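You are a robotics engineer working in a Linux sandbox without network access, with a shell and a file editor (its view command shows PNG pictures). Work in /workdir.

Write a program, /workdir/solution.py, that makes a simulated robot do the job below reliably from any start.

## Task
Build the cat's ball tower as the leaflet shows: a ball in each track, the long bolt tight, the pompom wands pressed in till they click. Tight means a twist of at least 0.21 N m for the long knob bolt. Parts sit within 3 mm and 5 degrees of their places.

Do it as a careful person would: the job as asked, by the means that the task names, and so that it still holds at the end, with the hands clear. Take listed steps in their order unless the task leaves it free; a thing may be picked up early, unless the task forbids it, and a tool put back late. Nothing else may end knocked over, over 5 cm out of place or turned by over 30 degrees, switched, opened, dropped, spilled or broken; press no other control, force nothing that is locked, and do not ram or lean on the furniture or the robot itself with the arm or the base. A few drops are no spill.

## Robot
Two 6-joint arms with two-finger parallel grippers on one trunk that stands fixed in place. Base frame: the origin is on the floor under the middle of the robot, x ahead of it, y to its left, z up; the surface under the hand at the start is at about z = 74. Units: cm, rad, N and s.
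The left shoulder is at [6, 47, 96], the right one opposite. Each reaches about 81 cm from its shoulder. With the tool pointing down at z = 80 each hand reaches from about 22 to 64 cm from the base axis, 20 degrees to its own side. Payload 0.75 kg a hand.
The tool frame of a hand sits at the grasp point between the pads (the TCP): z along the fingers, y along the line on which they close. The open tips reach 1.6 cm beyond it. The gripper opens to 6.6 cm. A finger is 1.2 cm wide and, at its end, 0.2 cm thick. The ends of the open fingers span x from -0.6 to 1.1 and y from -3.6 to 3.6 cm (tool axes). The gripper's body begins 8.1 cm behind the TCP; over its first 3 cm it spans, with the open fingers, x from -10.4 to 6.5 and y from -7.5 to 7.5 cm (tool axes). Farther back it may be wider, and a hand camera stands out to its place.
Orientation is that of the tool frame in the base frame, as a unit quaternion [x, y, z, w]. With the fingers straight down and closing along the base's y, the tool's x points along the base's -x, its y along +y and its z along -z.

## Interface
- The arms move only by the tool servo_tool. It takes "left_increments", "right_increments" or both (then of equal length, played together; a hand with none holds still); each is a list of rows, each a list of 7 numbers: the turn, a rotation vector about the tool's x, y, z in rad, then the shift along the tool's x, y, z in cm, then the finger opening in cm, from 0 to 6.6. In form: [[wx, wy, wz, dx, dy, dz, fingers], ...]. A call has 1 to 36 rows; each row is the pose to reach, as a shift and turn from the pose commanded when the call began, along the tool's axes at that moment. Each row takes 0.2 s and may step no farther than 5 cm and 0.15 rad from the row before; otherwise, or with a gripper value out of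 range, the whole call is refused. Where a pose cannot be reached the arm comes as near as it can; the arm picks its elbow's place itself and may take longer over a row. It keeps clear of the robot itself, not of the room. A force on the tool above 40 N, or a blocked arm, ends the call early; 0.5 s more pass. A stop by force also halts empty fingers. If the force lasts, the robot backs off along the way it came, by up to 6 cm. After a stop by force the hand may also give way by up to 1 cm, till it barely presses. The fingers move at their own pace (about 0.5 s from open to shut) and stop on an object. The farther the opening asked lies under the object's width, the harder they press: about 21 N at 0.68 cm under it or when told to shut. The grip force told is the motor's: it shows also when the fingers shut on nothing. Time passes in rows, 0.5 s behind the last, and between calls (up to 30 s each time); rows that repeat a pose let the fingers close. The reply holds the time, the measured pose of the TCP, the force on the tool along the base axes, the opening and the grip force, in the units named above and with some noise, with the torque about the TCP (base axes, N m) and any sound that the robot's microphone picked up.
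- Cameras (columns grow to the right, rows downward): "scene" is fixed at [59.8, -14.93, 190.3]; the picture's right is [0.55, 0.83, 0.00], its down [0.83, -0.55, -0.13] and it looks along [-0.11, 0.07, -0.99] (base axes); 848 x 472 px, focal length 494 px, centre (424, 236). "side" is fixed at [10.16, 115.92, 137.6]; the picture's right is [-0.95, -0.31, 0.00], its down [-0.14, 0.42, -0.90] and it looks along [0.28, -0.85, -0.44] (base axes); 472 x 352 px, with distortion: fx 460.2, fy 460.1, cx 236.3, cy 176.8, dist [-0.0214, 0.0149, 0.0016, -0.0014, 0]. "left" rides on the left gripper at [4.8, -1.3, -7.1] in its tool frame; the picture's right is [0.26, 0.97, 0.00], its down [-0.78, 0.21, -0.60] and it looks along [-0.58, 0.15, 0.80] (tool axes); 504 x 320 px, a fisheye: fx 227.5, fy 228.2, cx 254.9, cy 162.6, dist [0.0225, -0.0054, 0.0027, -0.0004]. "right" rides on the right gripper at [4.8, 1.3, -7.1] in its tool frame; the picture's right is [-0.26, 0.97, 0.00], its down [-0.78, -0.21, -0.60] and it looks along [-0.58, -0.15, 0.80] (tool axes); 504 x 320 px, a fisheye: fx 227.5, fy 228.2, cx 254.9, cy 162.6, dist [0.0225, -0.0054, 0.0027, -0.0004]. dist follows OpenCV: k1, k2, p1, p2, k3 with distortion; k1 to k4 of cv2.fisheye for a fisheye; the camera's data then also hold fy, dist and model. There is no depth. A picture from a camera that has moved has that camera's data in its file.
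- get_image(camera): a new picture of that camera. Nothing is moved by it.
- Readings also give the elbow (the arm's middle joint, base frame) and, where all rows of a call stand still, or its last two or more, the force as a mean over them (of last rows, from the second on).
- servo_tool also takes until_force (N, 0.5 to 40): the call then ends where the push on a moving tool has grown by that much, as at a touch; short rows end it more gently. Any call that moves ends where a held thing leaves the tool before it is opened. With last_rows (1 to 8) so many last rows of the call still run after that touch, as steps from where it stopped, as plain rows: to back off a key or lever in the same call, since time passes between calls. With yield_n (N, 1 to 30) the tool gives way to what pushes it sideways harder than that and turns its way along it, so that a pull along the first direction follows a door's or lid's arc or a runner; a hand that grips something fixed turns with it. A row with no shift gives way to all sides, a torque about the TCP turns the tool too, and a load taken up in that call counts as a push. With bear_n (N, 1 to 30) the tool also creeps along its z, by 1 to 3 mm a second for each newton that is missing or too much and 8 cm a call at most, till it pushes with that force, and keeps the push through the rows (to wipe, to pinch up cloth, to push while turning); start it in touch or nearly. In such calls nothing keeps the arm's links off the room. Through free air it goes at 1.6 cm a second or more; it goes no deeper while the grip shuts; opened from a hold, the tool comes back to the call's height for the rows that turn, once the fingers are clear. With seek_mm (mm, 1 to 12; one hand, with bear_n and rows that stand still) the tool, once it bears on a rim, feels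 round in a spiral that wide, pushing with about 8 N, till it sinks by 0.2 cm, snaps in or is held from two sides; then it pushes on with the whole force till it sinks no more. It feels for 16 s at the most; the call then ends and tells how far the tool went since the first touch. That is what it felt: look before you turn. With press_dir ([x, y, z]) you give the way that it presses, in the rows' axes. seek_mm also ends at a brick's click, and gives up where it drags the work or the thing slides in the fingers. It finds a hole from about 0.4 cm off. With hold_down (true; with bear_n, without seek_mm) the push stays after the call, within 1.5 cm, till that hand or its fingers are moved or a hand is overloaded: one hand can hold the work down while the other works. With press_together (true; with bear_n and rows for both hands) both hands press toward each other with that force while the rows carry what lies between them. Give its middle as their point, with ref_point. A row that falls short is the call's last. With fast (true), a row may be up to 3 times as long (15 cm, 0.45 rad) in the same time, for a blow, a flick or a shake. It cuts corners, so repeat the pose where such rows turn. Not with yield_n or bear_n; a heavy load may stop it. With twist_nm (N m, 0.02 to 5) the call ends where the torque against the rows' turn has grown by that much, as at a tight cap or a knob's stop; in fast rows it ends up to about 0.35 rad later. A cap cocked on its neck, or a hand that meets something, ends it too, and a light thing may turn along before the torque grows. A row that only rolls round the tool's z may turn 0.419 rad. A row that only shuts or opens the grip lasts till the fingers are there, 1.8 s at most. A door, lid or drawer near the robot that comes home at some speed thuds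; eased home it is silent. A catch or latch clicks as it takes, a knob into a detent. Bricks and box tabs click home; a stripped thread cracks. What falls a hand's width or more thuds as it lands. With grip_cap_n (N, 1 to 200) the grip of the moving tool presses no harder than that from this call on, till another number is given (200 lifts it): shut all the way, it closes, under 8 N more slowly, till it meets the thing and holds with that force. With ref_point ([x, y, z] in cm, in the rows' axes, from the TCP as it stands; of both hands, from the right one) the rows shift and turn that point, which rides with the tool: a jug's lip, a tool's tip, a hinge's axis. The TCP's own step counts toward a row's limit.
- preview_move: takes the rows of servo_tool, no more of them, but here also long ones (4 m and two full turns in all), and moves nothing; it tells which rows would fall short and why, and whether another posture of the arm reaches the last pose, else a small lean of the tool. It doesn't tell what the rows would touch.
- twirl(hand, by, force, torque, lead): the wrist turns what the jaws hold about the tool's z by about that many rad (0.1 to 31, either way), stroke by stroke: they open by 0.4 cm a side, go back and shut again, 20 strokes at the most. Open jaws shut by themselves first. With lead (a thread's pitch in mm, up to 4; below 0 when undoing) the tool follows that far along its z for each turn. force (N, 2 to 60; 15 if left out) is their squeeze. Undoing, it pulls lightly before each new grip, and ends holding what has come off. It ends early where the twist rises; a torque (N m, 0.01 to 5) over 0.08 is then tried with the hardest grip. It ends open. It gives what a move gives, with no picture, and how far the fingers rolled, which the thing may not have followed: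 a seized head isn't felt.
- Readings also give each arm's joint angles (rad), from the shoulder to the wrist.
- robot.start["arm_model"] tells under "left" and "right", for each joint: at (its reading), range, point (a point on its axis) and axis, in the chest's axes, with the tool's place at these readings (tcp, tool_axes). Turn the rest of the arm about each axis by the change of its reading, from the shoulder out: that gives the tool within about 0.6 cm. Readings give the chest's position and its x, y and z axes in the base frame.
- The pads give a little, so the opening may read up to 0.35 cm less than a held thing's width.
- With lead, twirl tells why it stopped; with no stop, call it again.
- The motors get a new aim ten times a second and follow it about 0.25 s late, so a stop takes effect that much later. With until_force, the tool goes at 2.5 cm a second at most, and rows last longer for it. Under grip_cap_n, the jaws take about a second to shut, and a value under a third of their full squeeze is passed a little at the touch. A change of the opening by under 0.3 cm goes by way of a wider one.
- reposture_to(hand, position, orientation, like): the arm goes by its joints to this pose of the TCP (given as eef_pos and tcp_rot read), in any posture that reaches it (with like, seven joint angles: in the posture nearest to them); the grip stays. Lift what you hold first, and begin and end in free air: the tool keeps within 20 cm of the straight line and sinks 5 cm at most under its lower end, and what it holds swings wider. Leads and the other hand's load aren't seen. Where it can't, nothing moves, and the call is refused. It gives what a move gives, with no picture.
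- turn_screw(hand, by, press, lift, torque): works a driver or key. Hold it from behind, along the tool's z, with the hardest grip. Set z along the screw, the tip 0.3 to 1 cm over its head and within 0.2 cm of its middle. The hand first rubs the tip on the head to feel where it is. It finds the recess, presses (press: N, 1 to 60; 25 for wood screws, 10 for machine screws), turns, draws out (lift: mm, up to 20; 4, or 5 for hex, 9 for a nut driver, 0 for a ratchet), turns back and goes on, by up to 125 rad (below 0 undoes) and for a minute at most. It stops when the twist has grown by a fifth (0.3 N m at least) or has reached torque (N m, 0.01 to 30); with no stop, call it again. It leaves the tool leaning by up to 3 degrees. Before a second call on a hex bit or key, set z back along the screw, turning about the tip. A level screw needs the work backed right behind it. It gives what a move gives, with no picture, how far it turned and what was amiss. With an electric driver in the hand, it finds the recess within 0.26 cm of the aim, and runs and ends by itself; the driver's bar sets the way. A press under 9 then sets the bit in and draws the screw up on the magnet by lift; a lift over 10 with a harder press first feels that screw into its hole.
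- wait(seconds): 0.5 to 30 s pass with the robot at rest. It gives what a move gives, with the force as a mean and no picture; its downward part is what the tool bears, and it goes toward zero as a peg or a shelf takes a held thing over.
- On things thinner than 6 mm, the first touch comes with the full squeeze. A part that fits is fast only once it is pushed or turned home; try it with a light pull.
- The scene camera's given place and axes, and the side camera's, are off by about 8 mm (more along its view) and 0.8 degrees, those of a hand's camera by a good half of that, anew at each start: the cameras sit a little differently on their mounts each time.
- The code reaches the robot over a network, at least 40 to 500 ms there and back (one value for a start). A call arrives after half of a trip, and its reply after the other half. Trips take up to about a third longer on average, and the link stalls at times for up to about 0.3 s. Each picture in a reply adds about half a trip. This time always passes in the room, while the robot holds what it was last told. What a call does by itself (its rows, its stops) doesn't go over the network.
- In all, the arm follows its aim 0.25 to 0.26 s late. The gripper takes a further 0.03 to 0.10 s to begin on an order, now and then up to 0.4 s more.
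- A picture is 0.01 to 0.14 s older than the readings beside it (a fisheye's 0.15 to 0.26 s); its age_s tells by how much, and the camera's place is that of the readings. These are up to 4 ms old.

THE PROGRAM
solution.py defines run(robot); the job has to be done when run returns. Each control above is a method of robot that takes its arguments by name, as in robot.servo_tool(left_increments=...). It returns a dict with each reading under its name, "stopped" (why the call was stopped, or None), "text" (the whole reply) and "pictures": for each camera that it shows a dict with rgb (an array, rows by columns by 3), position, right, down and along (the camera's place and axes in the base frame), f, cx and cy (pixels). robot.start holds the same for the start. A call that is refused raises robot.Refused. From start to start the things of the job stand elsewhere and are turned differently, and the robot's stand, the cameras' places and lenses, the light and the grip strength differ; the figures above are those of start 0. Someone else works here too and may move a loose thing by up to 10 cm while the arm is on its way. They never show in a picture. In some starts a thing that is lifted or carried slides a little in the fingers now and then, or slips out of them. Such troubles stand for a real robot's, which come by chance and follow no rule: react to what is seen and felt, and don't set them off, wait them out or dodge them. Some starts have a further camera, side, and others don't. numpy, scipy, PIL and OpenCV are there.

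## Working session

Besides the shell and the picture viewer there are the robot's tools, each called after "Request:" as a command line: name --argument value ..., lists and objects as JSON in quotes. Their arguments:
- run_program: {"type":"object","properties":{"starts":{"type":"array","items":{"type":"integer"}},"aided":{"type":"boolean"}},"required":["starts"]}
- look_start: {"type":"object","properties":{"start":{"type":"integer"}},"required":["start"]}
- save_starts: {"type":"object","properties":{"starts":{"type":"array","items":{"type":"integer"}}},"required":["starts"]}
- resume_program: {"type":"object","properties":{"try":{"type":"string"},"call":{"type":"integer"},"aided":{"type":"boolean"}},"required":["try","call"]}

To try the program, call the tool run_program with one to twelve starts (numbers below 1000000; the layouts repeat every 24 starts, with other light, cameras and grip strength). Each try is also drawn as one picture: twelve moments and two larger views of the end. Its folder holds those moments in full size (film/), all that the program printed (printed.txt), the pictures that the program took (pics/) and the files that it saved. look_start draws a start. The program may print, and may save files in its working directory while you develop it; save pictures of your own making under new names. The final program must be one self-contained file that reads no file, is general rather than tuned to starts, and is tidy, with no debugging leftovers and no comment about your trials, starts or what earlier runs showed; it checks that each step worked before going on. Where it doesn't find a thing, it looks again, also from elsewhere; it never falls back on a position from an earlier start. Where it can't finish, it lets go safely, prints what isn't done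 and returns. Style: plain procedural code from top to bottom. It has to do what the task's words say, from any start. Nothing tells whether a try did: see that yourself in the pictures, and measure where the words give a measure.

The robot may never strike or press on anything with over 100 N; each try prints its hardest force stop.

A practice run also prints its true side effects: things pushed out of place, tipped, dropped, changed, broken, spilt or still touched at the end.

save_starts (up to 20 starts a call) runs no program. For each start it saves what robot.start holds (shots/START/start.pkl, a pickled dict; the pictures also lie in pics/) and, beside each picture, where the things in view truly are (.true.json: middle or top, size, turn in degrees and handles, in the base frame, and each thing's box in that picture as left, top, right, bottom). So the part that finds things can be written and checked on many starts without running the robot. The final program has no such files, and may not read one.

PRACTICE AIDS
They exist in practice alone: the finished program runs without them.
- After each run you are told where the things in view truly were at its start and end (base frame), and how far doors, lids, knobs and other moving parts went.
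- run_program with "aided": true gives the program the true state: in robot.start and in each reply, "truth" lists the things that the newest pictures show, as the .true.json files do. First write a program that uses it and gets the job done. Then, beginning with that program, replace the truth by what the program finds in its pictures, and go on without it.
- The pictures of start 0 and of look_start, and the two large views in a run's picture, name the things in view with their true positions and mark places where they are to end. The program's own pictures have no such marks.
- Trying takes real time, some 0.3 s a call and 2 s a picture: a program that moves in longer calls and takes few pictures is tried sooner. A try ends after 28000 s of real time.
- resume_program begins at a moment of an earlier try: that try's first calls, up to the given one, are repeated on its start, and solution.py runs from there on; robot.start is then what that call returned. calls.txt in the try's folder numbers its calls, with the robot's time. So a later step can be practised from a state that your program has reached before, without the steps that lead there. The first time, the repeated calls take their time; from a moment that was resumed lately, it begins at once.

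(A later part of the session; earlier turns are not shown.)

```bash
cd /workdir; cat src/g_hand.py
```

```text
# ---------------------------------------------------------------- taking parts

def see_part(cam, kind, guess, span, tilt=3 * DEG):
    """A part's pose near a guess, and how well it fits."""
    model = part_model(kind)
    spread = [span] * 3 + [tilt, tilt, max(tilt, 6 * DEG)]
    best = fit(cam, guess, model, spread, reaches=(10, 6, 3, 2))
    if best[1] < 0.8 or span > 0.6:
        rough = search(cam, guess, model, span, max(span / 6, 0.1), np.linspace(-span, span, 7))
        best = best_of(best, fit(cam, rough, model, spread, guess, (10, 6, 3, 2)))
    if kind in LYING:
        rough = best[0] if best[1] > 0.5 else guess
        shifts = grid(0.6, 0.06, np.linspace(-0.6, 0.6, 5)) @ swing(UP, unit((rough - cam["T"])[:3, 3])).T
        rough = shifted(rough, shifts[agreement(cam, rough, model, shifts).argmax()])
        best = best_of(best, fit(cam, rough, model, spread, guess, (4, 3, 2)))
    keep_fit(cam, kind, *best, guess)  # dev
    return best


def locate(cam, thing):
    """Lays the map onto a close picture and finds the thing in it, also where it has been moved or has fallen."""
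    kind, shifts = thing["kind"], grid(3, 0.25)
    near = [each for each in things("loose") + [top_disc()] if length(each["T"][:3, 3] - thing["T"][:3, 3]) < 18]
    votes = sum(match(cam, each["T"], lambda eye: outline(each["kind"], eye), shifts, 0.4) * (1 + (each is thing)) for each in near)
    votes = ndimage.gaussian_filter(votes.reshape(25, 25), 1).ravel() - 0.03 * length(shifts)
    guess = shifted(thing["T"], shifts[votes.argmax()])
    T, quality = fit_disc(cam, guess, kind, 2) if kind in DISCS else see_part(cam, kind, guess, 1.0)
    keep_fit(cam, kind, T, quality, thing["T"])  # dev
    if quality < 0.7 and kind not in DISCS:
        for found in loose_in(cam, kind, around(guess[:3, 3], 8 if kind == "wand" else 3))[:2]:
            T, quality = best_of((T, quality), see_part(cam, kind, found["T"], 1.0, 8 * DEG))
    if quality < 0.55:
        raise Trouble(f"the {kind} is not where it was seen")
    shift_map(T[:3, 3] - thing["T"][:3, 3] if length((T - guess)[:2, 3]) < 1.2 else shifts[votes.argmax()])
    thing["T"] = T


def close_in(robot, hand, kind, T, grasp, backs):
    """Goes in along the fingers onto a grasp, looking at each of these distances. Gives the part's pose."""
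    for back in backs:
        settle(robot, hand, drawn_back(T @ grasp, back), within=0.4, speed=2.0)
        cam = look(robot, hand)
        seen, quality = see_part(cam, kind, T, 0.5, 1.5 * DEG)
        if quality > 0.4:
            T = seen
        elif back:
            raise Trouble(f"the {kind} has gone from under the hand")
    adjust(robot, hand, T @ grasp)
    if length(miss_at(hand, T @ grasp, PINCH)[:3]) > 0.5:
        raise Trouble(f"the fingers do not get to the {kind}")
    return T


def take_hold(robot, hand, kind, T):
    """Shuts the fingers on a part. Gives its pose in the tool's frame."""
    arm = ARMS[hand]
    grip = inverse(arm["tool"]) @ T
    fingers(robot, hand, WIDTHS[kind] + 0.5)
    fingers(robot, hand, 0)
    note("gap", kind, arm["gap"])  # dev
    if not max(WIDTHS[kind] - 0.45, 0.1) < arm["gap"] < WIDTHS[kind] + 0.35:
        fingers(robot, hand, WIDTHS[kind] + 1.5)
        raise Trouble(f"the fingers missed the {kind}")
    return grip @ FLIP if kind == "post" and apply(inverse(grip), PINCH)[2] < 0 else grip


def see_rod(cam, kind, tool, grip, span=0.64):
    """A slim part between the fingers, where it can only have slid and swung."""
    def score(turn):
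        T = tool @ pose(PINCH, rot_y(turn * DEG)) @ pose(-PINCH) @ grip
        scores = agreement(cam, T, model, shifts) - 0.025 * length(shifts) / span - 0.001 * abs(turn)
        return shifted(T, shifts[scores.argmax()]), scores.max()

    model, shifts = part_model("thread" if kind == "bolt" else kind), grid(span, 0.08)[:, [0, 2, 1]] @ tool[:3, :3].T
    grip = pose(grip[:3, 3] * [1, 0, 1], swing(grip[:3, 2], unit(grip[:3, 2] * [1, 0, 1])) @ grip[:3, :3])
    axes, skew = np.kron(np.eye(2), tool[:3, :3]), (0.1 if kind == "bolt" else 1.5) * DEG
    spread = axes / np.array([0.3, 0.02, 0.3, skew, 4 * DEG, skew]) ** 2 @ axes.T
    best = (None, -1)
    for turns in (np.linspace(-8, 8, 25 if kind == "bolt" else 5), range(-60, 61, 5)):
        if best[1] < 0.65:
            best = best_of(best, fit(cam, best_of(*map(score, turns))[0], model, spread, reaches=(4, 3, 2)))
    keep_fit(cam, kind, *best, tool @ grip)  # dev
    return best


def see_load(cam, hand, span=0.4):
    """Measures anew how a part sits in the fingers; for the shiny bolt one camera is not enough."""
    arm, load = ARMS[hand], ARMS[hand]["load"]
    if load["kind"] == "bolt":
        return 0.0
    if load["kind"] in LYING:
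        T, quality = see_rod(cam, load["kind"], arm["tool"], load["grip"])
    else:
        T, quality = see_part(cam, load["kind"], arm["tool"] @ load["grip"], span)
        for turn in (0, -12, 12, -25, 25, -40, 40):
            if quality < 0.6:
                guess = arm["tool"] @ pose(PINCH, rot_y(turn * DEG)) @ pose(-PINCH) @ load["grip"]
                T, quality = best_of((T, quality), see_part(cam, load["kind"], guess, 1.0, 8 * DEG))
    if quality > 0.4:
        load["grip"] = inverse(arm["tool"]) @ T
    note("  grip", apply(inverse(load["grip"]), PINCH), load["grip"][:3, 2])  # dev
    return quality


def on_tower(T):
    return length((T - WORLD["tower"])[:2, 3]) < SHAPES["base"][0][0]


def rank(thing, costs):
    """How late a loose thing is best taken, with the hand and grasp; early if the growing tower would get in the way."""
    def cheapest():
        return min((best_grasp(hand, thing, costs, 2 * failures_at(thing)) + (hand,) for hand in HANDS), key=lambda way: way[0])

    cost, grasp, hand = cheapest()
    if thing["kind"] == "ball" and not np.isfinite(cost) and not failures_at(thing):
        cost = -10
    elif np.isfinite(cost) and thing["kind"] in ("post", "ball") and length((thing["T"] - WORLD["tower"])[:2, 3]) < 30:
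        WORLD["things"].append({"kind": "tower", "state": "fixed", "T": WORLD["tower"]})
        cost -= 1.5 * np.clip(cheapest()[0] - cost, 0, 25)
        WORLD["things"].pop()
    return cost + 6 * failures_at(thing) - 8 * thing["score"] - 30 * on_tower(thing["T"]), hand, thing, grasp


def pick_up(robot, kind, costs):
    """Takes the handiest loose part of a kind off the table. Gives the hand."""
    if not things("loose", kind):
        hunt(robot, kind)
    cost, hand, thing, grasp = min((rank(thing, costs) for thing in things("loose", kind)), key=lambda choice: choice[0])
    note("pick", kind, hand, thing["T"][:3, 3], cost + 8 * thing["score"], "lean", np.arccos(-grasp[2, 2]) / DEG, "z", apply(grasp, PINCH)[2], "lying" * int(thing["T"][2, 2] < .5))  # dev
    chance = 2 * failures_at(thing)
    WORLD["failures"].append((kind, thing["T"][:3, 3]))
    if np.isfinite(cost):
        park(robot, other(hand))
        ARMS[hand]["opening"] = 6.6
        travel(robot, hand, drawn_back(thing["T"] @ grasp, 11 if kind == "wand" else 9))
        cam = look(robot, hand)
    else:
        hand = nearest_hand(thing["T"][:3, 3])
        cam = look_down(robot, hand, thing["T"][:3, 3], 9, 45)
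    if cam is None:
        raise Trouble(f"no hand can get at a {kind}")
    arm = ARMS[hand]
    locate(cam, thing)
    cost, grasp = best_grasp(hand, thing, costs, chance, arm["tool"])
    if not np.isfinite(cost):
        raise Trouble(f"the {hand} hand cannot get at the {kind}")
    tool = thing["T"] @ grasp
    if length(step_to(arm["tool"], drawn_back(tool, 10)) * [1, 1, 1, 15, 15, 15]) > 4:
        travel(robot, hand, drawn_back(tool, 10))
        locate(look(robot, hand), thing)
    room = room_for(hand, (thing["T"] @ grasp)[None], WIDTHS[kind] + 1.0, skip=thing)[0]
    arm["opening"] = WIDTHS[kind] + (0.7 if chance else 1.0 + float(np.clip(room - 0.3, 0, 1.3)))
    if kind == "bolt":
        close_in(robot, hand, kind, thing["T"], drawn_back(grasp, 1.5), (2.5, 0))
        touch_down(robot, hand, 2.5)
        T = arm["tool"] @ inverse(grasp)
    else:
        T = close_in(robot, hand, kind, thing["T"], grasp, (3,) if kind == "ball" else (3.5, 0))
    thing["grip"] = take_hold(robot, hand, kind, T)
    thing["state"], arm["load"] = "held", thing
    if not on_tower(T):
        WORLD["free places"].append((kind, underside(kind, T)))
    glide(robot, hand, raised(arm["tool"], 5), 1.8)
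    if see_load(look(robot, hand), hand, 1.0 if kind in HUB else 0.4) < 0.35 and kind in ("post", "wand"):
        glide(robot, hand, raised(arm["tool"], -5), 1.8, free=False)
        let_go(robot, hand)
        raise Trouble(f"what the hand took does not look like a {kind}")
    WORLD["failures"].pop()
    return hand


def let_go(robot, hand, back=5.0):
    arm = ARMS[hand]
    thing, arm["load"] = arm["load"], None
    fingers(robot, hand, WIDTHS[thing["kind"]] + 0.9)
    glide(robot, hand, drawn_back(arm["tool"], back), 1.8)


def set_down(robot, hand, costs=None):
    """Puts the part where one of its kind, or a disc, has lain; with the costs of fitting it, so that it is easy to take."""
    arm, load = ARMS[hand], ARMS[hand]["load"]
    kind, grip = load["kind"], load["grip"]
    places = [place for was, place in WORLD["free places"] if was == kind != "bolt" or was in (HUB if kind == "bolt" else DISCS)]
    turns = [pose(R=aim(heading, lean * DEG)) for heading in HEADINGS[::2] for lean in range(-45, 50, 6)]
    tools = np.array([shifted(turn, place - underside(kind, turn @ grip)) for place in places for turn in turns])
    if not len(tools):
        raise Trouble(f"there is no place to put the {kind} down")
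    slant = np.arccos(np.clip((tools @ grip)[:, 2, 2], -1, 1))
    unrest = slant if kind in DISCS else np.minimum(slant + (kind == "bolt"), np.abs(slant - np.pi / 2)) * (kind != "ball")
    cost = effort(hand, pose(2 * UP) @ tools, arm["gap"] + 1, rises=(4,), load=load) + 25 * unrest
    if costs and kind in LYING:
        likely = np.argsort(cost)[:30]
        for k in likely:
            cost[k] += min(min(best_grasp(each, dict(load, T=tools[k] @ grip), costs, 0)[0] for each in HANDS), 50) - 50
    if not np.isfinite(cost.min()):
        raise Trouble(f"the {hand} hand reaches no place to put the {kind} down")
    note("set down", kind, cost.min())  # dev
    travel(robot, hand, raised(tools[cost.argmin()], 4))
    glide(robot, hand, tools[cost.argmin()], 1.2, free=False)
    WORLD["brought"] = False
    let_go(robot, hand)


def hand_over(robot, giver, tool, grasp):
    """Passes a part to the other hand, and gives that hand."""
    taker, thing = other(giver), ARMS[giver]["load"]
    kind = thing["kind"]
    travel(robot, giver, tool)
    see_load(look(robot, giver), giver)
    T = ARMS[giver]["tool"] @ thing["grip"]
    ARMS[taker]["opening"] = min(WIDTHS[kind] + 2.8, 6.6)
    travel(robot, taker, drawn_back(T @ grasp, 6))
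    T, quality = see_part(look(robot, taker), kind, T, 2.4, 4 * DEG)
    if quality < 0.35:
        raise Trouble(f"the {taker} hand does not see the {kind} held out to it")
    T = close_in(robot, taker, kind, T, grasp, (2.5, 0))
    thing["grip"] = take_hold(robot, taker, kind, T)
    ARMS[taker]["load"] = thing
    let_go(robot, giver)
    see_load(look(robot, taker), taker, 1.0 if kind in HUB else 0.4)
    return taker


def best_placing(hand, poses):
    """Of these poses in the tower's frame, the one that suits the part as it is held; None if none does."""
    load = ARMS[hand]["load"]
    cost = placing_effort(hand, load["kind"], poses, inverse(load["grip"]))
    note("placing", cost.min())  # dev
    return poses[cost.argmin()] if np.isfinite(cost.min()) else None


def sits_well(kind, grip):
    """Whether a part is held so that the hand's camera sees its lower end on the way into a hole."""
    if kind == "bolt":
        return grip[2, 2] < -0.15 and grip[0, 2] < 0 and apply(inverse(grip), PINCH)[2] < -13.3
    return kind not in LYING or grip[2, 2] < -0.55 and grip[0, 2] < 0.1


def fetch(robot, kind, place):
    """Gets a part into a hand that can fit it. Gives the hand and the part's pose to be in the tower's frame."""
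    costs = fitting_costs(kind, place)
    hand = next((hand for hand in HANDS if ARMS[hand]["load"]), None) or pick_up(robot, kind, costs)
    for _ in range(4):
        grip = ARMS[hand]["load"]["grip"]
        if sits_well(kind, grip):
            park(robot, other(hand))
            goal = best_placing(hand, placings(kind, place, grip))
            if goal is not None:
                return hand, goal
        meeting = None if kind == "bolt" and np.isfinite(costs[hand].min()) else plan_meeting(hand, costs)
        if meeting is None:
            break
        hand = hand_over(robot, hand, *meeting)
    set_down(robot, hand, costs)
    raise Trouble(f"the {kind} does not come to sit well in a hand")
```

```bash
cd /workdir; cat src/h_fit.py
```

```text
# ---------------------------------------------------------------- guiding a part by sight
# Poses named X, goal or place are in the tower's frame, whose origin is the middle of the base's top.
# Each arm keeps the tower's pose as it follows from that arm's own readings.

def part_now(hand):
    return inverse(ARMS[hand]["tower"]) @ ARMS[hand]["tool"] @ ARMS[hand]["load"]["grip"]


def tool_for(hand, X):
    return ARMS[hand]["tower"] @ X @ inverse(ARMS[hand]["load"]["grip"])


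def sight(robot, hand):
    """Measures with a hand's own camera where its part is."""
    arm, load = ARMS[hand], ARMS[hand]["load"]
    cam = look(robot, hand)
    see_load(cam, hand)
    see_tower(hand, cam, [(load["kind"], arm["tool"] @ load["grip"], 2)])
    note_part(hand)  # dev


def viewpoints(hand, marks, busy):
    """Poses from which a free hand sees these points while the other works at the poses busy, and their costs."""
    arm, worker, count = ARMS[hand], ARMS[other(hand)], 8000
    heading, rise, distance, roll = DICE.uniform([0, 22 * DEG, 20, 0], [2 * np.pi, 52 * DEG, 38, 2 * np.pi], (count, 4)).T
    eyes = marks[0] + distance[:, None] * (level(heading) * np.cos(rise)[:, None] + UP * np.sin(rise)[:, None])
    along = unit(unit(marks - eyes[:, None]).mean(1) + DICE.normal(0, 0.14, (count, 3)))
    right = unit(np.cross(along, UP))
    right = right * np.cos(roll)[:, None] + np.cross(along, right) * np.sin(roll)[:, None]
    views = np.tile(np.eye(4), (count, 1, 1))
    views[:, :3] = np.stack([right, np.cross(along, right), along, eyes], 2)
    tools = views @ inverse(arm["mount"])
    in_sight = sample(arm["eye"]["free"], project(arm["eye"], (marks - tools[:, None, :3, 3]) @ tools[:, :3, :3]))
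    cost = 0.2 * distance + ((rise - 36 * DEG) / (12 * DEG)) ** 2 + 10 * (2 - in_sight.mean(1) - in_sight[:, 0])
    keep = np.argsort(cost + strain(hand, tools))[:900]
    tools, eyes, cost = tools[keep], eyes[keep], cost[keep]

    body = np.concatenate([placed(busy, hand_spheres(worker["gap"])[3::4]), placed(busy, PALM), link_spheres(other(hand), busy)], 1)
    load = placed(busy @ worker["load"]["grip"], part_spheres(worker["load"]["kind"]))
    own = np.concatenate([placed(tools, hand_spheres(6.6)[::4]), placed(tools, PALM), link_spheres(hand, tools)], 1)
    apart = np.minimum(between(own, np.vstack([*body, *load])), room_for(hand, tools, 6.6) + 1)
    lines = eyes[:, None] + (marks[0] - eyes[:, None]) * np.linspace(0, 0.8, 12)[:, None]
    hidden = between(np.concatenate([lines, 0 * lines[..., :1]], 2), body[-1])
    cost += effort(hand, tools, 6.6) + np.where(apart > 3, 0.5 * np.maximum(6 - apart, 0) ** 2, np.inf)
    if not np.isfinite(cost.min()):
        raise Trouble("the free hand finds no place to watch from")
    return tools, cost + np.maximum(3.5 - hidden, 0) ** 2


def watch(robot, hand, margin, viewpoint=None):
    """A picture by the other hand, less this hand, in the tower's frame; taken from a new viewpoint if one is given."""
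    arm, load, watcher = ARMS[hand], ARMS[hand]["load"], ARMS[other(hand)]
    if viewpoint is not None:
        watcher.update(opening=6.6, tower=WORLD["tower"])
        travel(robot, other(hand), viewpoint)
        note("view", apply(inverse(WORLD["tower"]), (viewpoint @ watcher["mount"])[:3, 3]))  # dev
    cam = look(robot, other(hand))
    part = watcher["tower"] @ part_now(hand)
    cover_fingers(cam, part @ inverse(load["grip"]), arm["gap"])
    cover_spheres(cam, placed(part @ inverse(load["grip"]), PALM), 0.3)
    see_tower(other(hand), cam, [(load["kind"], part, margin)], viewpoint is None)
    return dict(cam, T=inverse(watcher["tower"]) @ cam["T"])


def watch_disc(robot, hand, span=0.5):
    """Measures with the other hand's camera where this hand's disc is."""
    arm, load = ARMS[hand], ARMS[hand]["load"]
    cam = watch(robot, hand, int(3 + 6 * span))
    X, quality = see_part(cam, load["kind"], part_now(hand), span, 5 * DEG)
    if span > 1 or quality < 0.6:
        X, quality = best_of((X, quality), fit_disc(cam, X, load["kind"], 1.5))
    if quality < 0.4:
        raise Trouble(f"the {load['kind']} is not to be seen over the tower")
    R = arm["tower"][:3, :3] @ X[:3, :3]
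    part = pose(apply(arm["tool"], PINCH) - R @ apply(inverse(load["grip"]), PINCH), R)
    load["grip"], arm["tower"] = inverse(arm["tool"]) @ part, part @ inverse(X)
    note_part(hand)  # dev


def watch_bolt(robot, hand, span=0.4):
    """Measures where the bolt is: its own hand sees how the fingers stand to the tower, the other sees it from the side."""
    arm, load = ARMS[hand], ARMS[hand]["load"]
    sight(robot, hand)
    cam = watch(robot, hand, int(3 + 6 * span))
    T, quality = see_rod(dict(cam, T=arm["tower"] @ cam["T"]), "bolt", arm["tool"], load["grip"], span)
    if quality < 0.4:
        raise Trouble("the bolt is not to be seen over the tower")
    load["grip"] = inverse(arm["tool"]) @ T
    note("  grip", apply(inverse(load["grip"]), PINCH), load["grip"][:3, 2])  # dev
    note_part(hand)  # dev


def see_knob(hand, cam, place, highest):
    """The middle of the knob of the bolt in the tower, up to this height over its place; None where there is no knob."""
    arm, model = ARMS[hand], part_model("knob")
    see_tower(hand, cam, [("knob", arm["tower"] @ raised(place, height), 4) for height in (0, 1)])
    T = arm["tower"] @ place
    shifts = grid(1.2, 0.2, np.arange(-0.4, highest, 0.2))
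    shifts = shifts[length(shifts[:, :2]) < 0.35 + 0.06 * shifts[:, 2]]
    shifts = shifts[match(cam, T, model, shifts, 0.3).argmax()] + grid(0.3, 0.06, np.linspace(-0.3, 0.3, 9))
    scores = agreement(cam, T, model, shifts) + match(cam, T, model, shifts, 0.15)
    scores -= length(shifts[:, :2]) / (3 + np.abs(shifts[:, 2]))
    keep_fit(cam, "knob", shifted(T, shifts[scores.argmax()]), scores.max(), T)  # dev
    return T[:3, 3] + shifts[scores.argmax()] if scores.max() > 0.55 else None


def clicked():
    """Whether the present part has been heard to snap in, and not to pop out again."""
    sounds = " ".join(SOUNDS)
    return max(sounds.rfind("snap"), sounds.rfind("click")) > sounds.rfind("pop")


def seated(hand, cam, kind, goal, still=False):
    """Whether a hand's picture shows a part that has been let go in its place."""
    arm = ARMS[hand]
    see_tower(hand, cam, [(kind, arm["tower"] @ goal, 6)], still)
    cam = dict(cam, T=inverse(arm["tower"]) @ cam["T"])
    for thing in things("built", kind):
        if length((thing["place"] - cam["T"])[:3, 3]) < length((goal - cam["T"])[:3, 3]):
            cover_part(cam, kind, thing["place"])
    X, quality = best_of(*(see_part(cam, kind, raised(goal, height), 0.2) for height in (0, PIN)))
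    offset, tilt = (X - goal)[:3, 3], np.arccos(min(X[2, 2], 1)) / DEG
    if kind not in DISCS:
        offset, tilt = np.cross(offset, unit((goal - cam["T"])[:3, 3])), tilt / 2.5
    note("seat", kind, (X - goal)[:3, 3], length(offset), tilt, quality)  # dev
    return quality > 0.45 and length(offset) < 0.3 and tilt < 2.5


def ball_in_track(robot, place):
    """Whether the scene camera shows a red patch of a ball's size anywhere along the top track."""
    survey(robot)
    patch = np.vstack([0 * UP, level(np.arange(8) * np.pi / 4)])
    centres = np.vstack([circle(place[2, 3] * UP, place[0, 3] + out, 120, "", 0)[0] for out in (-0.5, 0, 0.5)])
    red = sample(cue(WORLD["view"], "red"), project(WORLD["view"], apply(WORLD["tower"], centres[:, None] + patch)))
    note("ball score", np.percentile(red, 30, axis=1).max())  # dev
    return np.percentile(red, 30, axis=1).max() > 1.5


def in_place(robot, kind, place):
    """Takes a fresh look at whether a part is in its place."""
    if kind == "wand":
        return clicked()
    if kind in ("ball", "bolt"):
        return (ball_in_track if kind == "ball" else sink_bolt)(robot, place)
    point = apply(WORLD["tower"], place[:3, 3])
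    hand = nearest_hand(point)
    short = (13 if kind in DISCS else 3) * level(bearing(point - ARMS[hand]["shoulder"]))
    cam = look_down(robot, hand, point - short, 9, 25)
    return cam is not None and seated(hand, cam, kind, place)


# ---------------------------------------------------------------- fitting parts

def hover(robot, hand, goal, height):
    ARMS[hand]["tower"], WORLD["brought"] = WORLD["tower"], True
    travel(robot, hand, tool_for(hand, raised(goal, height)))


def height_over(hand, goal):
    return part_now(hand)[2, 3] - goal[2, 3]


def foot_of(hand):
    """The middle of the part's lower end, in the tool's frame."""
    load = ARMS[hand]["load"]
    return apply(load["grip"], SHAPES[load["kind"]][0][1] * UP)


def steer(robot, hand, X, within):
    adjust(robot, hand, tool_for(hand, X), foot_of(hand), within)


def lower(robot, hand, X, stride=0.12):
    """Inches the part down to this pose, slowly while it is off its line, and no more than a light push where it is stopped."""
    tool, foot = tool_for(hand, X), foot_of(hand)
    way, trace = 0.5 - miss_at(hand, tool, foot)[2], []
    for _ in range(22):
        miss = miss_at(hand, tool, foot)
        trace.append("%.1f/%.1f" % (10 * length(miss[:2]), -10 * miss[2]))  # dev
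        if miss[2] > -0.04 or way < 0:
            break
        miss[2] = -stride * np.clip(2 - length(miss[:2]) / (0.8 * stride), 0.2, 1)
        way += miss[2]
        inch(robot, hand, miss, foot)
    note("lower", *trace)  # dev


def bear_down(robot, hand, way, force):
    """Goes straight down by the way that is left, and pushes there with this force."""
    tool = ARMS[hand]["tool"]
    path = joints(hand, np.array([raised(tool, -max(way, 0) * share) for share in (0.35, 0.7, 1, 1, 1)]))
    return follow(robot, hand, path, -force * np.linspace(0.2, 1, 5)[:, None] * UP, free=False, until_force=40)


def thread_pins(robot, hand, goal, measure):
    """Lowers a part from just above its place until pins and holes have met."""
    def offset():
        return miss_at(hand, tool_for(hand, shifted(goal, error)), foot_of(hand))

    arm, kind, error = ARMS[hand], ARMS[hand]["load"]["kind"], np.zeros(3)
    for attempt in range(8):
        for again in range(3):
            if again or attempt:
                glide(robot, hand, tool_for(hand, shifted(goal, (PIN + 1.8) * UP + error)), 1.5)
            steer(robot, hand, shifted(goal, (PIN + 0.55) * UP + error), 0.3)
            measure(robot, hand)
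            shoulder_sinking = arm["play"][1] > 0
            if length(offset() * [1, 1, 0, 12, 12, 6]) < 0.55 and shoulder_sinking:
                break
        aside = error + level(attempt * 2.4) * 0.13 * (attempt > 1)
        lower(robot, hand, shifted(goal, aside + (PIN - 0.5) * UP))
        if kind == "wand" and clicked():
            return
        measure(robot, hand)
        over = height_over(hand, goal) - PIN
        if over < -0.25 and length(offset()[:2]) < 0.3 and part_now(hand)[2, 2] > np.cos(8 * DEG):
            note("threaded", kind, attempt)  # dev
            return
        if measure is sight:
            # The foot stands on the disc, so what it seems to lack in height is an error along the line of sight.
            way = arm["tower"][:3, :3].T @ arm["tool"][:3, :3] @ (foot_of(hand) - arm["mount"][:3, 3])
            error = 0.7 * np.clip(over * way / min(way[2], -2), -0.5, 0.5) * [1, 1, 0]
            note("  error", error)  # dev
        glide(robot, hand, raised(arm["tool"], 1.8), 1.0)
        measure(robot, hand)
    raise Trouble(f"the {kind} does not go into its place")


def fit_post(robot, kind, place):
    hand, goal = fetch(robot, kind, place)
    hover(robot, hand, goal, 5.5)
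    sight(robot, hand)
    thread_pins(robot, hand, goal, sight)
    bear_down(robot, hand, height_over(hand, goal), 6)
    relax(robot, hand)
    let_go(robot, hand)
    return seated(hand, look(robot, hand), kind, goal)


def fit_wand(robot, kind, place):
    """Sets a wand into its hole and presses it in till it clicks."""
    hand, goal = fetch(robot, kind, place)
    hover(robot, hand, goal, 5.5)
    sight(robot, hand)
    thread_pins(robot, hand, goal, sight)
    for force in (4, 8, 12, 16):
        if not clicked():
            bear_down(robot, hand, height_over(hand, goal), force)
            note_part(hand, "pushed")  # dev
    relax(robot, hand)
    if not clicked():
        raise Trouble("the wand does not click in")
    let_go(robot, hand)
    seated(hand, look(robot, hand), kind, goal)  # dev
    return clicked()


def fit_ball(robot, kind, place):
    hand, goal = fetch(robot, kind, place)
    hover(robot, hand, goal, 5.0)
    sight(robot, hand)
    steer(robot, hand, raised(goal, 1.8), 0.3)
    sight(robot, hand)
    steer(robot, hand, raised(goal, 0.2), 0.2)
    let_go(robot, hand)
    return ball_in_track(robot, place)


def fit_disc_on_posts(robot, kind, place):
    hand, goal = fetch(robot, kind, place)
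    hover(robot, hand, goal, 9.0)
    radius = SHAPES[kind][0][0]
    marks = np.vstack([0 * UP, circle(0 * UP, radius, 12, "", 0)[0], circle(-5 * UP, radius + 1.5, 12, "", 0)[0]])
    busy = np.array([tool_for(hand, raised(goal, height)) for height in (9, 6, 3, 0)])
    tools, costs = viewpoints(other(hand), apply(WORLD["tower"] @ goal, marks), busy)
    watch(robot, hand, 12, tools[costs.argmin()])
    glide(robot, hand, tool_for(hand, raised(goal, 4.0)))
    watch_disc(robot, hand, 2.5)
    steer(robot, hand, raised(goal, 3.0), 0.5)
    thread_pins(robot, hand, goal, watch_disc)
    bear_down(robot, hand, height_over(hand, goal), 8 if kind == "roof" else 1)
    relax(robot, hand)
    watch_disc(robot, hand)  # dev
    let_go(robot, hand)
    return seated(other(hand), look(robot, other(hand)), kind, goal, True)


def fit_bolt(robot, kind, place):
    """Feeds the bolt through the roof as far as the fingers can follow, and lets it slide on down."""
    hand, goal = fetch(robot, kind, place)
    mouth = raised(goal, SHAFT - PIN)
    hover(robot, hand, mouth, 5.5)
    sight(robot, hand)
    steer(robot, hand, raised(mouth, 3.2), 0.5)
    marks = np.vstack([np.outer([0, -1, 1, 2, 3, 18, 19, 20, 21], UP), circle(-2.2 * UP, 7, 10, "", 0)[0]])
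    busy = np.array([tool_for(hand, raised(mouth, height)) for height in (5, -2, 1.5)])
    tools, costs = viewpoints(other(hand), apply(WORLD["tower"] @ goal, marks), busy)
    ways = unit((tools @ ARMS[other(hand)]["mount"] - WORLD["tower"])[:, :2, 3])
    watch(robot, hand, 12, tools[(costs + 2 / (0.01 + (ways @ busy[0, :2, 1]) ** 2)).argmin()])
    watch_bolt(robot, hand, 1.6)
    thread_pins(robot, hand, mouth, watch_bolt)
    lowest = BOLT_RELEASE - apply(inverse(ARMS[hand]["load"]["grip"]), PINCH)[2]
    X = part_now(hand)
    lower(robot, hand, raised(X, lowest - height_over(hand, goal)), 0.25)
    if height_over(hand, goal) > SHAFT - 1.3:
        raise Trouble("the bolt does not go through the roof")
    relax(robot, hand)
    WORLD["things"].append({"kind": "mast", "state": "fixed", "T": WORLD["tower"] @ place})
    ARMS[hand]["load"] = None
    for opening in (1.0, 1.1, 5.5):
        fingers(robot, hand, opening)
        look(robot, other(hand))  # dev
    glide(robot, hand, drawn_back(ARMS[hand]["tool"], 6), 1.8)
    return sink_bolt(robot, place)


def sink_bolt(robot, place):
    """Whether the bolt is down in the tower. Where its tip has caught on a disc, the knob is lifted, centred and let go."""
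    hand = nearest_hand(WORLD["tower"][:3, 3])
    arm = ARMS[hand]
    for attempt in range(10):
        cam = look_down(robot, hand, apply(WORLD["tower"], place[:3, 3]), 14, 45)
        knob = cam and see_knob(hand, cam, place, SHAFT - 1)
        seat = apply(arm["tower"], place[:3, 3])
        if knob is None or knob[2] - seat[2] < 2.5:
            WORLD["things"] = [thing for thing in WORLD["things"] if thing["kind"] != "mast"]
            return knob is not None
        note("stuck", knob - seat)  # dev
        start, angle = plan_strokes(hand, knob, things("fixed", "mast"))
        grasp = pinching(0 * UP, rot_z(-angle * (attempt % 2)) @ start[:3, :3])
        travel(robot, hand, drawn_back(pose(knob) @ grasp, 7))
        close_in(robot, hand, "knob", pose(knob), grasp, (0,))
        fingers(robot, hand, 0, grip_cap_n=10)
        aside = (seat - knob) * [1, 1, 0] + 0.3 * level(attempt * 2.4) * (attempt > 1)
        glide(robot, hand, shifted(arm["tool"], aside + UP), 1.0, free=False)
        fingers(robot, hand, 6.6, grip_cap_n=200)
        glide(robot, hand, drawn_back(arm["tool"], 6), 1.8)
    raise Trouble("the bolt does not go through the discs")


def plan_strokes(hand, knob, skip):
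    """The tool's pose on the knob at the start of a stroke, with as little lean as the reach allows, and the stroke's angle."""
    toward, best = bearing(knob - ARMS[hand]["shoulder"]), (np.inf, None, 0)
    for lean in range(0, 46, 5):
        for half in (45, 35, 25):
            tools = np.array([pinching(knob, aim(toward + turn * DEG, lean * DEG)) for turn in np.linspace(half, -half, 7)])
            cost = effort(hand, tools, 4.5, backs=(3,), skip=next(iter(skip), None)).max() + lean / 6 + 90 / half
            best = min(best, (cost, tools[0], 2 * half * DEG), key=lambda choice: choice[0])
    if not np.isfinite(best[0]):
        raise Trouble("no hand can turn the bolt's knob")
    note("strokes", best[0], np.arccos(-best[1][2, 2]) / DEG, best[2] / DEG)  # dev
    return best[1:]


def tighten_bolt(robot, place):
    """Screws the knob down stroke by stroke, pressing on it so that the tower does not turn along."""
    def find_knob():
        knob = see_knob(hand, look(robot, hand), place, 2.0)
        if knob is None:
            raise Trouble("the bolt's knob is not to be seen")
        return knob

    hand = nearest_hand(WORLD["tower"][:3, 3])
    arm = ARMS[hand]
    start, angle = plan_strokes(hand, apply(WORLD["tower"] @ place, 0.6 * UP), things("built", "bolt"))
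    arm.update(opening=4.8, tower=WORLD["tower"])
    travel(robot, hand, drawn_back(start, 4))
    knob = find_knob()
    tight = 0
    for stroke in range(60):
        glide(robot, hand, pinching(knob + 0.2 * UP, start[:3, :3]), 4.4 if stroke else 1.5)
        knob = find_knob()
        adjust(robot, hand, pinching(knob + 0.2 * UP, start[:3, :3]), within=0.17)
        fingers(robot, hand, 0, grip_cap_n=DEV["cap"])
        before = arm["torque"]
        tools = np.array([pose(knob, rot_z(-turn)) @ pose(-knob) @ arm["tool"] for turn in np.linspace(0, angle, 24)])
        path = paced(hand, joints(hand, tools), 3.5)
        reply = follow(robot, hand, path, np.tile(-DEV["push"] * UP, (len(path), 1)), free=False, twist_nm=DEV["twist"])
        note("stroke", stroke, "h", knob[2] - (arm["tower"] @ place)[2, 3], "gap", arm["gap"], "tower", arm["tower"][:3, 3], bearing(arm["tower"][:3, 0]) / DEG, "T", before, arm["torque"], "F", arm["force"], "miss", miss_at(hand, tools[-1], PINCH) * [1, 1, 1, 57, 57, 57], reply["stopped"])  # dev
        relax(robot, hand)
        fingers(robot, hand, 4.8, grip_cap_n=200)
        tight = tight + 1 if reply["stopped"] else 0
        if tight > 1 or stroke > DEV["strokes"]:
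            break
    glide(robot, hand, drawn_back(arm["tool"], 4), 1.8)
```

```bash
cd /workdir; cat src/k_main.py src/y_dev.py src/x5.py src/x7.py; cat tools/resume.py; cat tools/ed.py
```

```text
# ---------------------------------------------------------------- the job

def farthest_first(points):
    tower = WORLD["tower"]
    shoulder = ARMS[nearest_hand(tower[:3, 3])]["shoulder"]
    return sorted(points, key=lambda point: -length(apply(tower, point) - shoulder))


def leaflet_steps():
    """The parts in the leaflet's order, each with its place."""
    steps = []
    for floor, (below, above) in enumerate(zip(DISCS, DISCS[1:])):
        top = 5.0 * floor
        steps += [("post", pose(hole + (top + 1.5) * UP)) for hole in farthest_first(hole_places(below))]
        steps.append(("ball", pose([(HUB[below] + SHAPES[below][0][0] - RIM) / 2, 0, top - GROOVE + BALL])))
        steps.append((above, pose((top + 3.0 - SHAPES[above][0][1]) * UP)))
    roof = steps[-1][1][2, 3]
    steps.append(("bolt", pose((roof + 2.2) * UP)))
    return steps + [("wand", pose(hole + (roof + 1.2) * UP)) for hole in farthest_first(hole_places("roof"))]


def fit_part(robot, kind, place):
    """Gets one part into its place, unless the last one that left the fingers has come to sit there."""
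    action = {"post": fit_post, "ball": fit_ball, "bolt": fit_bolt, "wand": fit_wand}.get(kind, fit_disc_on_posts)
    there = WORLD["brought"] and not any(arm["load"] for arm in ARMS.values()) and in_place(robot, kind, place)
    WORLD["brought"] = False
    if not there and not action(robot, kind, place):
        raise Trouble(f"the {kind} does not sit in its place")
    WORLD["brought"] = False
    SOUNDS.clear()
    add_to_tower(kind, place)


def back_off(robot):
    """Gets both hands out of whatever they are near."""
    for hand in sorted(HANDS, key=lambda hand: ARMS[hand]["load"] is not None):
        arm = ARMS[hand]
        if arm["load"] and arm["load"]["kind"] == "wand" and clicked():
            let_go(robot, hand)
        load = arm["load"]
        if not load and arm["opening"] < arm["gap"] + 0.1 and arm["gap"] < 6:
            fingers(robot, hand, arm["gap"] + 0.8, grip_cap_n=200)
        if room_for(hand, arm["tool"][None], arm["gap"], load=load)[0] > 3:
            continue
        goal = drawn_back(arm["tool"], 4)
        if load:
            foot, top = underside(load["kind"], arm["tool"] @ load["grip"]), top_disc()["T"][:3, 3]
            goal = raised(arm["tool"], max(4, (top[2] + 5 - foot[2]) * (length((foot - top)[:2]) < 4)))
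        glide(robot, hand, goal, 1.5)


def keep_trying(robot, action, *details):
    """Does one step, beginning anew with a fresh look at the table after each mishap."""
    for attempt in range(7):
        try:
            if attempt:
                back_off(robot)
            if things("built"):
                survey(robot)
            for hand in HANDS:
                if ARMS[hand]["load"] and attempt % 2 == 0:
                    set_down(robot, hand)
                    survey(robot)
            return action(robot, *details)
        except Trouble as trouble:
            note("TROUBLE", trouble)  # dev
            DEV["troubles"].append(str(trouble))  # dev
            if len(DEV["troubles"]) > DEV["patience"]: raise  # dev
            last = trouble
    raise last


import pickle, time, traceback, sys
np.set_printoptions(precision=2, suppress=True, linewidth=220)
DEV = {"n": 0, "t": 0.0, "calls": 0, "troubles": [], "patience": 5}


def note(*a):
    with open("log.txt", "a") as f:
        print("[%d %.0fs]" % (DEV["calls"], DEV["t"]), *[round(float(x), 2) if isinstance(x, (float, np.floating)) else x for x in a], file=f)


def keep_look(cam, hand):
    DEV["n"] += 1
    cam["n"], cam["T0"] = DEV["n"], cam["T"]
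    d = {k: v for k, v in cam.items() if k not in ("rgb", "free", "cues")}
    d.update(hand=hand, png=cv2.imencode(".png", DEV["raw"][..., ::-1])[1], call=DEV["calls"])
    if hand in ARMS:
        d.update(tool=ARMS[hand]["tool"], gap=ARMS[hand]["gap"])
    with open("looks.pkl", "ab") as f:
        pickle.dump(d, f)
    note("look", DEV["n"], hand)


def keep_fit(cam, kind, T, quality, prior=None, quiet=False):
    with open("fits.pkl", "ab") as f:
        back = cam["T0"] @ inverse(cam["T"])
        pickle.dump((cam.get("n"), kind, back @ T, quality, None if prior is None else back @ prior, [(t["kind"], t["place"]) for t in things("built")] if kind == "tower" else None), f)
    if not quiet: note("  fit", kind, "q", quality, T[:3, 3], "axis", T[:3, 2], "" if prior is None else step_to(prior, T) * [1, 1, 1, 57, 57, 57])


def keep_state(tag, *extra):
    with open("states.pkl", "ab") as f:
        pickle.dump((DEV["calls"], DEV["t"], tag, {h: dict(a, eye={k: v for k, v in a["eye"].items() if k not in ("rgb", "cues")}) for h, a in ARMS.items()}, {k: v for k, v in globals().get("WORLD", {}).items() if k != "view"}, extra), f)
    note("STATE", tag)


class Spy:
    def __init__(self, robot):
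        self.r = robot
        self.start = robot.start
        self.Refused = robot.Refused
        self.truth = robot.start.get("truth")

    def __getattr__(self, name):
        def call(**k):
            r = getattr(self.r, name)(**k)
            DEV["calls"] += 1
            DEV["t"] = r.get("time_s", DEV["t"])
            if r.get("truth"):
                self.truth = DEV["truth"] = r["truth"]
            if name == "get_image":
                DEV["raw"] = np.asarray(r["pictures"][k["camera"]]["rgb"])
            else:
                with open("moves.pkl", "ab") as f:
                    pickle.dump((DEV["calls"], name, k, {h: ARMS[h].get("command") for h in HANDS}, {a: b for a, b in r.items() if a not in ("pictures", "text")}), f)
            plain = ("eef_pos", "tcp_rot", "contact_force", "wrist_torque", "finger_gap", "grasp_force", "joint angles", "elbow", "mean force", "z of")
            extra = {a: b for a, b in r.items() if b is not None and not a.endswith(plain) and not a.startswith(("chest", "stopped in", "stops so")) and a not in ("text", "truth", "pictures", "time_s", "taken")}
            if extra:
                note("  !!", name, extra)
            return r
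        return call


def true_things(name):
    return [t for t in DEV["truth"] if name in t["name"]]


def note_part(hand, tag="part"):
    X = part_now(hand)
    kind = ARMS[hand]["load"]["kind"]
    extra = ""
    if DEV.get("truth") and tag == "part" and kind in DISCS:
        name = {"wide": "wide", "narrow": "narrow", "roof": "roof"}[kind]
        a, b = true_things(name), true_things("base")
        if a and b:
            R = WORLD["tower"][:3, :3]
            extra = ("TRUE", R.T @ (np.array(a[0]["centre"]) - b[0]["centre"]), "yaw", wrap(a[0]["yaw"] - b[0]["yaw"], 120), "tilt", a[0]["tilt"], "base", b[0]["centre"])
    note("  ", tag, kind, "foot", apply(X, SHAPES[kind][0][1] * UP), "axis", X[:2, 2] * 57.3, "yaw", wrap(bearing(X[:3, 0]) / DEG, 120), "F", ARMS[hand]["force"], *extra)


def run(robot):
    robot=Spy(robot);DEV['truth']=robot.truth;set_up_arms(robot);done=0
    key=int(round(abs(robot.start['left_eef_pos'][0])*100))
    DEV.update(cap=(200,14)[key//2%2],push=(4,8)[key//4%2],twist=.3,strokes=40);note('key',key,DEV['cap'],DEV['push'])
    try:
        keep_trying(robot,find_base)
        keep_trying(robot,find_holder)
        steps=WORLD['steps']=leaflet_steps()
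        for i,(kind,place) in enumerate(steps):
            keep_state(i);keep_trying(robot,fit_part,kind,place)
            if kind=='bolt': keep_state('tighten');keep_trying(robot,tighten_bolt,place)
            done+=1
        for h in HANDS: park(robot,h)
    except Exception as e: note(traceback.format_exc());print(repr(e)[:100])
    keep_state('end');print('done',done,len(DEV['troubles']))
DEV["patience"]=8
import base64,zlib
def run(robot):
    robot=Spy(robot);DEV['truth']=robot.truth
    S=pickle.loads(zlib.decompress(base64.b64decode(STATES)))
    s=min(S,key=lambda s:sum(length(s[3][h]['tool'][:3,3]-robot.start.get(h+'_eef_pos',0)) for h in HANDS))
    for h in HANDS: ARMS[h].update(s[3][h])
    WORLD.update(s[4]);DEV['calls']=s[0];first=s[2];note('resume',s[0],list(robot.start)[:30])
    DEV.update(cap=(200,14)[s[0]//2%2],push=4,twist=.3,strokes=40);note('key',DEV['cap'],DEV['push'])
    try:
        for i,(kind,place) in enumerate(WORLD['steps']):
            if i>=(16 if first=='tighten' else first): keep_state(i);keep_trying(robot,fit_part,kind,place)
            if kind=='bolt' and (first=='tighten' or first<16): keep_state('tighten');keep_trying(robot,tighten_bolt,place)
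        for h in HANDS: park(robot,h)
    except Exception as e: note(traceback.format_exc());print(repr(e)[:100])
    keep_state('end');print('done',i,len(DEV['troubles']))
DEV["patience"]=1
"""python3 tools/resume.py tag run... : builds a solution.py that goes on from the logged state with that tag"""
import sys,base64,zlib; sys.path.insert(0,'/workdir/tools')
from dev import *
out=[]
for a in sys.argv[1:]:
    r,tag=a.split(':');tag=int(tag) if tag.isdigit() else tag
    f=rundir(r)+f'/state{tag}.pkl'
    s=pickle.load(open(f,'rb')) if os.path.exists(f) else [s for s in unpickle(rundir(r)+'/states.pkl') if s[2]==tag][0]
    for h in HANDS: s[3][h]['eye']={k:v for k,v in s[3][h]['eye'].items() if k not in('rgb','cues')}
    out.append(s[:5]);print(r,'call',s[0])
open('/tmp/xr.py','w').write('STATES=%r\n'%base64.b64encode(zlib.compress(pickle.dumps(out)))+open('/workdir/src/x7.py').read())
os.system('sh /workdir/tools/build.sh /tmp/xr.py')
"""helpers: sub(file, old, new), redo(file, name, text) replaces a top-level function, cut(file, name)"""
import re,glob
def path(f): return glob.glob('/workdir/src/'+f+'*.py')[0]
def sub(f,a,b):
    p=path(f);s=open(p).read();assert s.count(a)==1,(f,a,s.count(a));open(p,'w').write(s.replace(a,b))
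def redo(f,name,text):
    p=path(f);s=open(p).read();m=re.search(r'^def %s\(.*?(?=^\S|\Z)'%name,s,re.S|re.M);assert m,name
    open(p,'w').write(s[:m.start()]+(text.strip('\n')+'\n\n\n' if text else '')+s[m.end():])
def cut(f,name): redo(f,name,'')
```

```bash
cd /workdir; cat runs/014_start44/printed.txt | cut -c1-600 | head -20; tail -5 runs/014_start44/calls.txt | cut -c1-400; sed -n 1,86p runs/014_start44/log.txt | cut -c1-170; cat tools/mv.py
```

```text
done 18 1
1027 1806.9 s servo_tool
1028 1808.4 s servo_tool
1029 1810.6 s servo_tool
1030 1811.0 s get_image
1031 1815.5 s servo_tool
[596 0s] resume 596 ['stopped', 'text', 'time_s', 'left_eef_pos', 'left_tcp_rot', 'left_contact_force', 'left_wrist_torque', 'left_finger_gap', 'left_grasp_force', 'left_
[596 0s] key 200 4
[596 0s] STATE 15
[599 998s] look 1 scene
[599 998s]   fit tower q 0.92 [52.64 -0.85 76.19] axis [0.   0.01 1.  ] 
[599 998s] survey {'base': [], 'wide': [], 'narrow': [], 'roof': [], 'ball': [], 'wand': [93, 90, 85], 'bolt': [93], 'post': []} 0
[599 998s] pick bolt right [ 45.78 -31.63  76.03] 3.46 lean 58.0 z -14.3 lying
[601 1005s] look 2 right
[601 1005s]   fit bolt q 0.79 [ 45.75 -31.91  76.98] axis [0.   1.   0.09] [-0.03 -0.28  0.95  2.25  0.01 -0.37]
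[601 1005s]   fit bolt q 0.79 [ 45.75 -31.91  76.98] axis [0.   1.   0.09] [-0.03 -0.28  0.95  2.25  0.01 -0.37]
[602 1008s] trim [ 0.03 -0.2   0.19 -0.51 -0.41  0.57]
[603 1008s] look 3 right
[603 1008s]   fit bolt q 0.78 [ 45.67 -32.02  76.92] axis [-0.    0.99  0.11] [-0.08 -0.1  -0.06  0.89 -0.    0.24]
[604 1010s] trim [ 0.04 -0.18  0.15 -0.46 -0.11 -0.01]
[605 1010s] look 4 right
[605 1010s]   fit bolt q 0.7 [ 45.56 -32.07  76.73] axis [-0.    0.99  0.11] [-0.11 -0.05 -0.19  0.07 -0.    0.21]
[605 1010s] trim [-0.02 -0.23 -0.05 -0.38 -0.13  0.33]
[606 1012s] trim [-0.06  0.   -0.03  0.04 -0.11 -0.13]
[607 1013s] touch 0.6 [ 0.04 -0.09  0.02] [2.6 1.1 3.3]
[608 1015s] touch 0.9 [0.15 0.02 0.08] [-7.6  0.3  4.2]
[609 1016s] touch 1.2 [ 0.03 -0.05  0.02] [2.3 2.  3.8]
[610 1017s] touch 1.5 [-0.07  0.   -0.02] [-4.7  0.2  2.3]
[611 1018s] touch 1.8 [-0.11 -0.07 -0.23] [1.6 1.5 8.3]
[612 1020s] touch 2.1 [-0.14 -0.02 -0.29] [0.8 1.6 8.9]
[613 1021s] touch 2.4 [-0.2  -0.15 -0.54] [-9.3  0.5 15. ]
[616 1025s] gap bolt 0.23
[618 1027s] look 5 right
[618 1027s] placing 2.45
[618 1027s] route right 119 0.71
[620 1034s] look 6 right
[620 1034s]   fit tower q 0.26 [54.32 -2.24 77.46] axis [0.   0.01 1.  ] [ 1.71 -1.11  0.66 -0.3   0.23  3.54]
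[620 1034s] TROUBLE the tower is not where it was
[622 1039s] look 7 scene
[622 1039s]   fit tower q 0.91 [52.62 -0.99 76.21] axis [0.01 0.01 1.  ] 
[622 1039s] survey {'base': [], 'wide': [], 'narrow': [], 'roof': [], 'ball': [], 'wand': [93, 90, 87], 'bolt': [], 'post': []} 0
[622 1039s] placing 2.45
[624 1045s] look 8 right
[624 1045s]   fit tower q 0.69 [52.42  0.1  77.08] axis [-0. -0.  1.] [-0.19  1.09  0.28  0.   -0.01  0.  ]
[624 1045s]   tilt right [-0.26 -0.04 -0.  ]
[624 1045s]    part bolt foot [ 0.45 -1.21 21.5 ] axis [-1.2  -0.42] yaw -50.89 F [ -8.8 -12.6  -2.1]
[625 1048s] trim [-0.07 -0.18 -0.35 -0.56  0.76  0.19]
[626 1053s] view [-3.7  24.37 32.8 ]
[627 1053s] look 9 left
[627 1053s]   fit tower q 0.9 [52.54 -0.33 76.66] axis [ 0.02 -0.01  1.  ] [-0.08  0.66 -0.14  0.49  1.09  1.45]
[627 1053s]   tilt left [ 0.86 -2.45  0.  ]
[628 1053s] look 10 right
[628 1053s]   fit tower q 0.89 [52.26  0.15 77.09] axis [-0.   -0.01  1.  ] [-0.15  0.05  0.01  0.84 -0.22 -1.59]
[628 1053s]   tilt right [-1.1  0.2 -0. ]
[628 1053s]    part bolt foot [ 0.26  0.53 19.25] axis [-0.47  0.11] yaw -48.59 F [ -6.1 -10.1  -1.1]
[629 1053s] look 11 left
[629 1053s]   fit tower q 0.91 [53.11 -0.58 76.85] axis [0. 0. 1.] [ 0.01 -0.   -0.   -0.    0.   -0.05]
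[629 1053s]   fit bolt q 0.78 [ 52.93   0.48 115.9 ] axis [0.11 0.02 0.99] [ 0.65  0.12  0.86 -1.18  6.7  -0.02]
[629 1053s]   grip [ -1.24   0.   -15.12] [-0.91 -0.   -0.43]
[629 1053s]    part bolt foot [-1.28  0.23 20.23] axis [6.22 1.46] yaw -48.61 F [ -6.1 -10.1  -1.1]
[630 1059s] trim [-0.01 -0.06 -0.08 -0.15  0.21 -0.2 ]
[631 1059s] look 12 right
[631 1059s]   fit tower q 0.85 [52.12 -0.13 77.  ] axis [-0.   -0.01  1.  ] [-0.04  0.08 -0.09  0.55 -0.19  1.63]
[631 1059s]   tilt right [-1.66  0.38  0.  ]
[631 1059s]    part bolt foot [ 0.1   0.16 17.32] axis [-0.02  0.3 ] yaw -51.44 F [ 0.5 -0.5  2.2]
[632 1059s] look 13 left
[632 1059s]   fit tower q 0.89 [53.07 -0.55 76.85] axis [ 0. -0.  1.] [-0.02  0.02 -0.    0.    0.    0.05]
[632 1059s]   fit bolt q 0.66 [ 51.89  -0.12 112.89] axis [-0.01  0.    1.  ] [-0.25 -0.04 -0.13  0.07 -0.46  0.  ]
[632 1059s]   grip [ -1.37   0.   -15.  ] [-0.9  -0.   -0.43]
[632 1059s]    part bolt foot [ 0.    0.15 17.19] axis [-0.49  0.23] yaw -51.44 F [ 0.5 -0.5  2.2]
[642 1071s] lower 1.5/10.9 0.8/10.1 1.6/6.7 0.6/6.8 0.7/6.7 0.8/6.3 0.2/5.2 0.5/4.0 1.0/2.2 0.2/2.0 0.3/-0.0
[643 1071s] look 14 right
[643 1071s]   fit tower q 0.87 [52.02 -0.33 77.01] axis [-0.  0.  1.] [-0.03  0.01  0.   -0.01 -0.02 -0.2 ]
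[643 1071s]   tilt right [-1.64  0.4   0.  ]
[643 1071s]    part bolt foot [ 0.04  0.02 16.1 ] axis [0.92 0.94] yaw -50.58 F [-5.9 -7.4  1.3]
[644 1071s] look 15 left
[644 1071s]   fit tower q 0.93 [53.07 -0.57 76.85] axis [-0.  0.  1.] [-0.03 -0.   -0.   -0.   -0.   -0.36]
[644 1071s]   fit bolt q 0.62 [ 52.29  -0.01 111.86] axis [0.01 0.02 1.  ] [-0.06 -0.01  0.06  0.01 -0.2   0.  ]
[644 1071s]   grip [ -1.38  -0.01 -15.06] [-0.9   0.   -0.44]
[644 1071s]    part bolt foot [ 0.05  0.01 16.15] axis [0.71 0.93] yaw -50.58 F [-5.9 -7.4  1.3]
[644 1071s] threaded bolt 0
[653 1082s] lower 0.0/19.9 1.1/20.2 0.3/18.2 0.5/15.5 0.7/9.9 0.5/8.5 0.5/4.3 0.5/2.3 1.8/2.4 0.6/-0.8
[656 1085s] look 16 left
[658 1087s] look 17 left
[660 1089s] look 18 left
[664 1099s] look 19 right
[664 1099s]   fit tower q 0.91 [52.45 -1.05 76.84] axis [0. 0. 1.] [-0.17 -0.06  0.04 -0.2   0.12 -1.22]
[664 1099s]   tilt right [-1.44  0.28 -0.  ]
[664 1099s]   fit knob q 1.16 [52.49 -0.97 94.51] axis [ 0. -0.  1.] [-0.02 -0.02  0.22  0.    0.    0.  ]
[664 1099s] STATE tighten
[666 1103s] look 20 scene
[666 1103s]   fit tower q 0.92 [52.63 -0.99 76.22] axis [0.   0.01 1.  ] 
"""python3 tools/mv.py 011_8 from to [hand]"""
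from dev import *
for c,name,k,cmd,r in unpickle(rundir(sys.argv[1])+'/moves.pkl'):
    if int(sys.argv[2])<=c<=int(sys.argv[3]):
        for h in HANDS:
            if h+'_increments' in k or h in sys.argv[4:]:
                print(c,h[0],len(k.get(h+'_increments',[])),np.array(r[h+'_eef_pos']),'q',np.array(r[h+'_joint angles'])[[0,1,3,4,5,6]],'F',r[h+'_contact_force'],'gap',r[h+'_finger_gap'],{a:b for a,b in r.items() if b and a in('stopped','heard','out of reach')})
```

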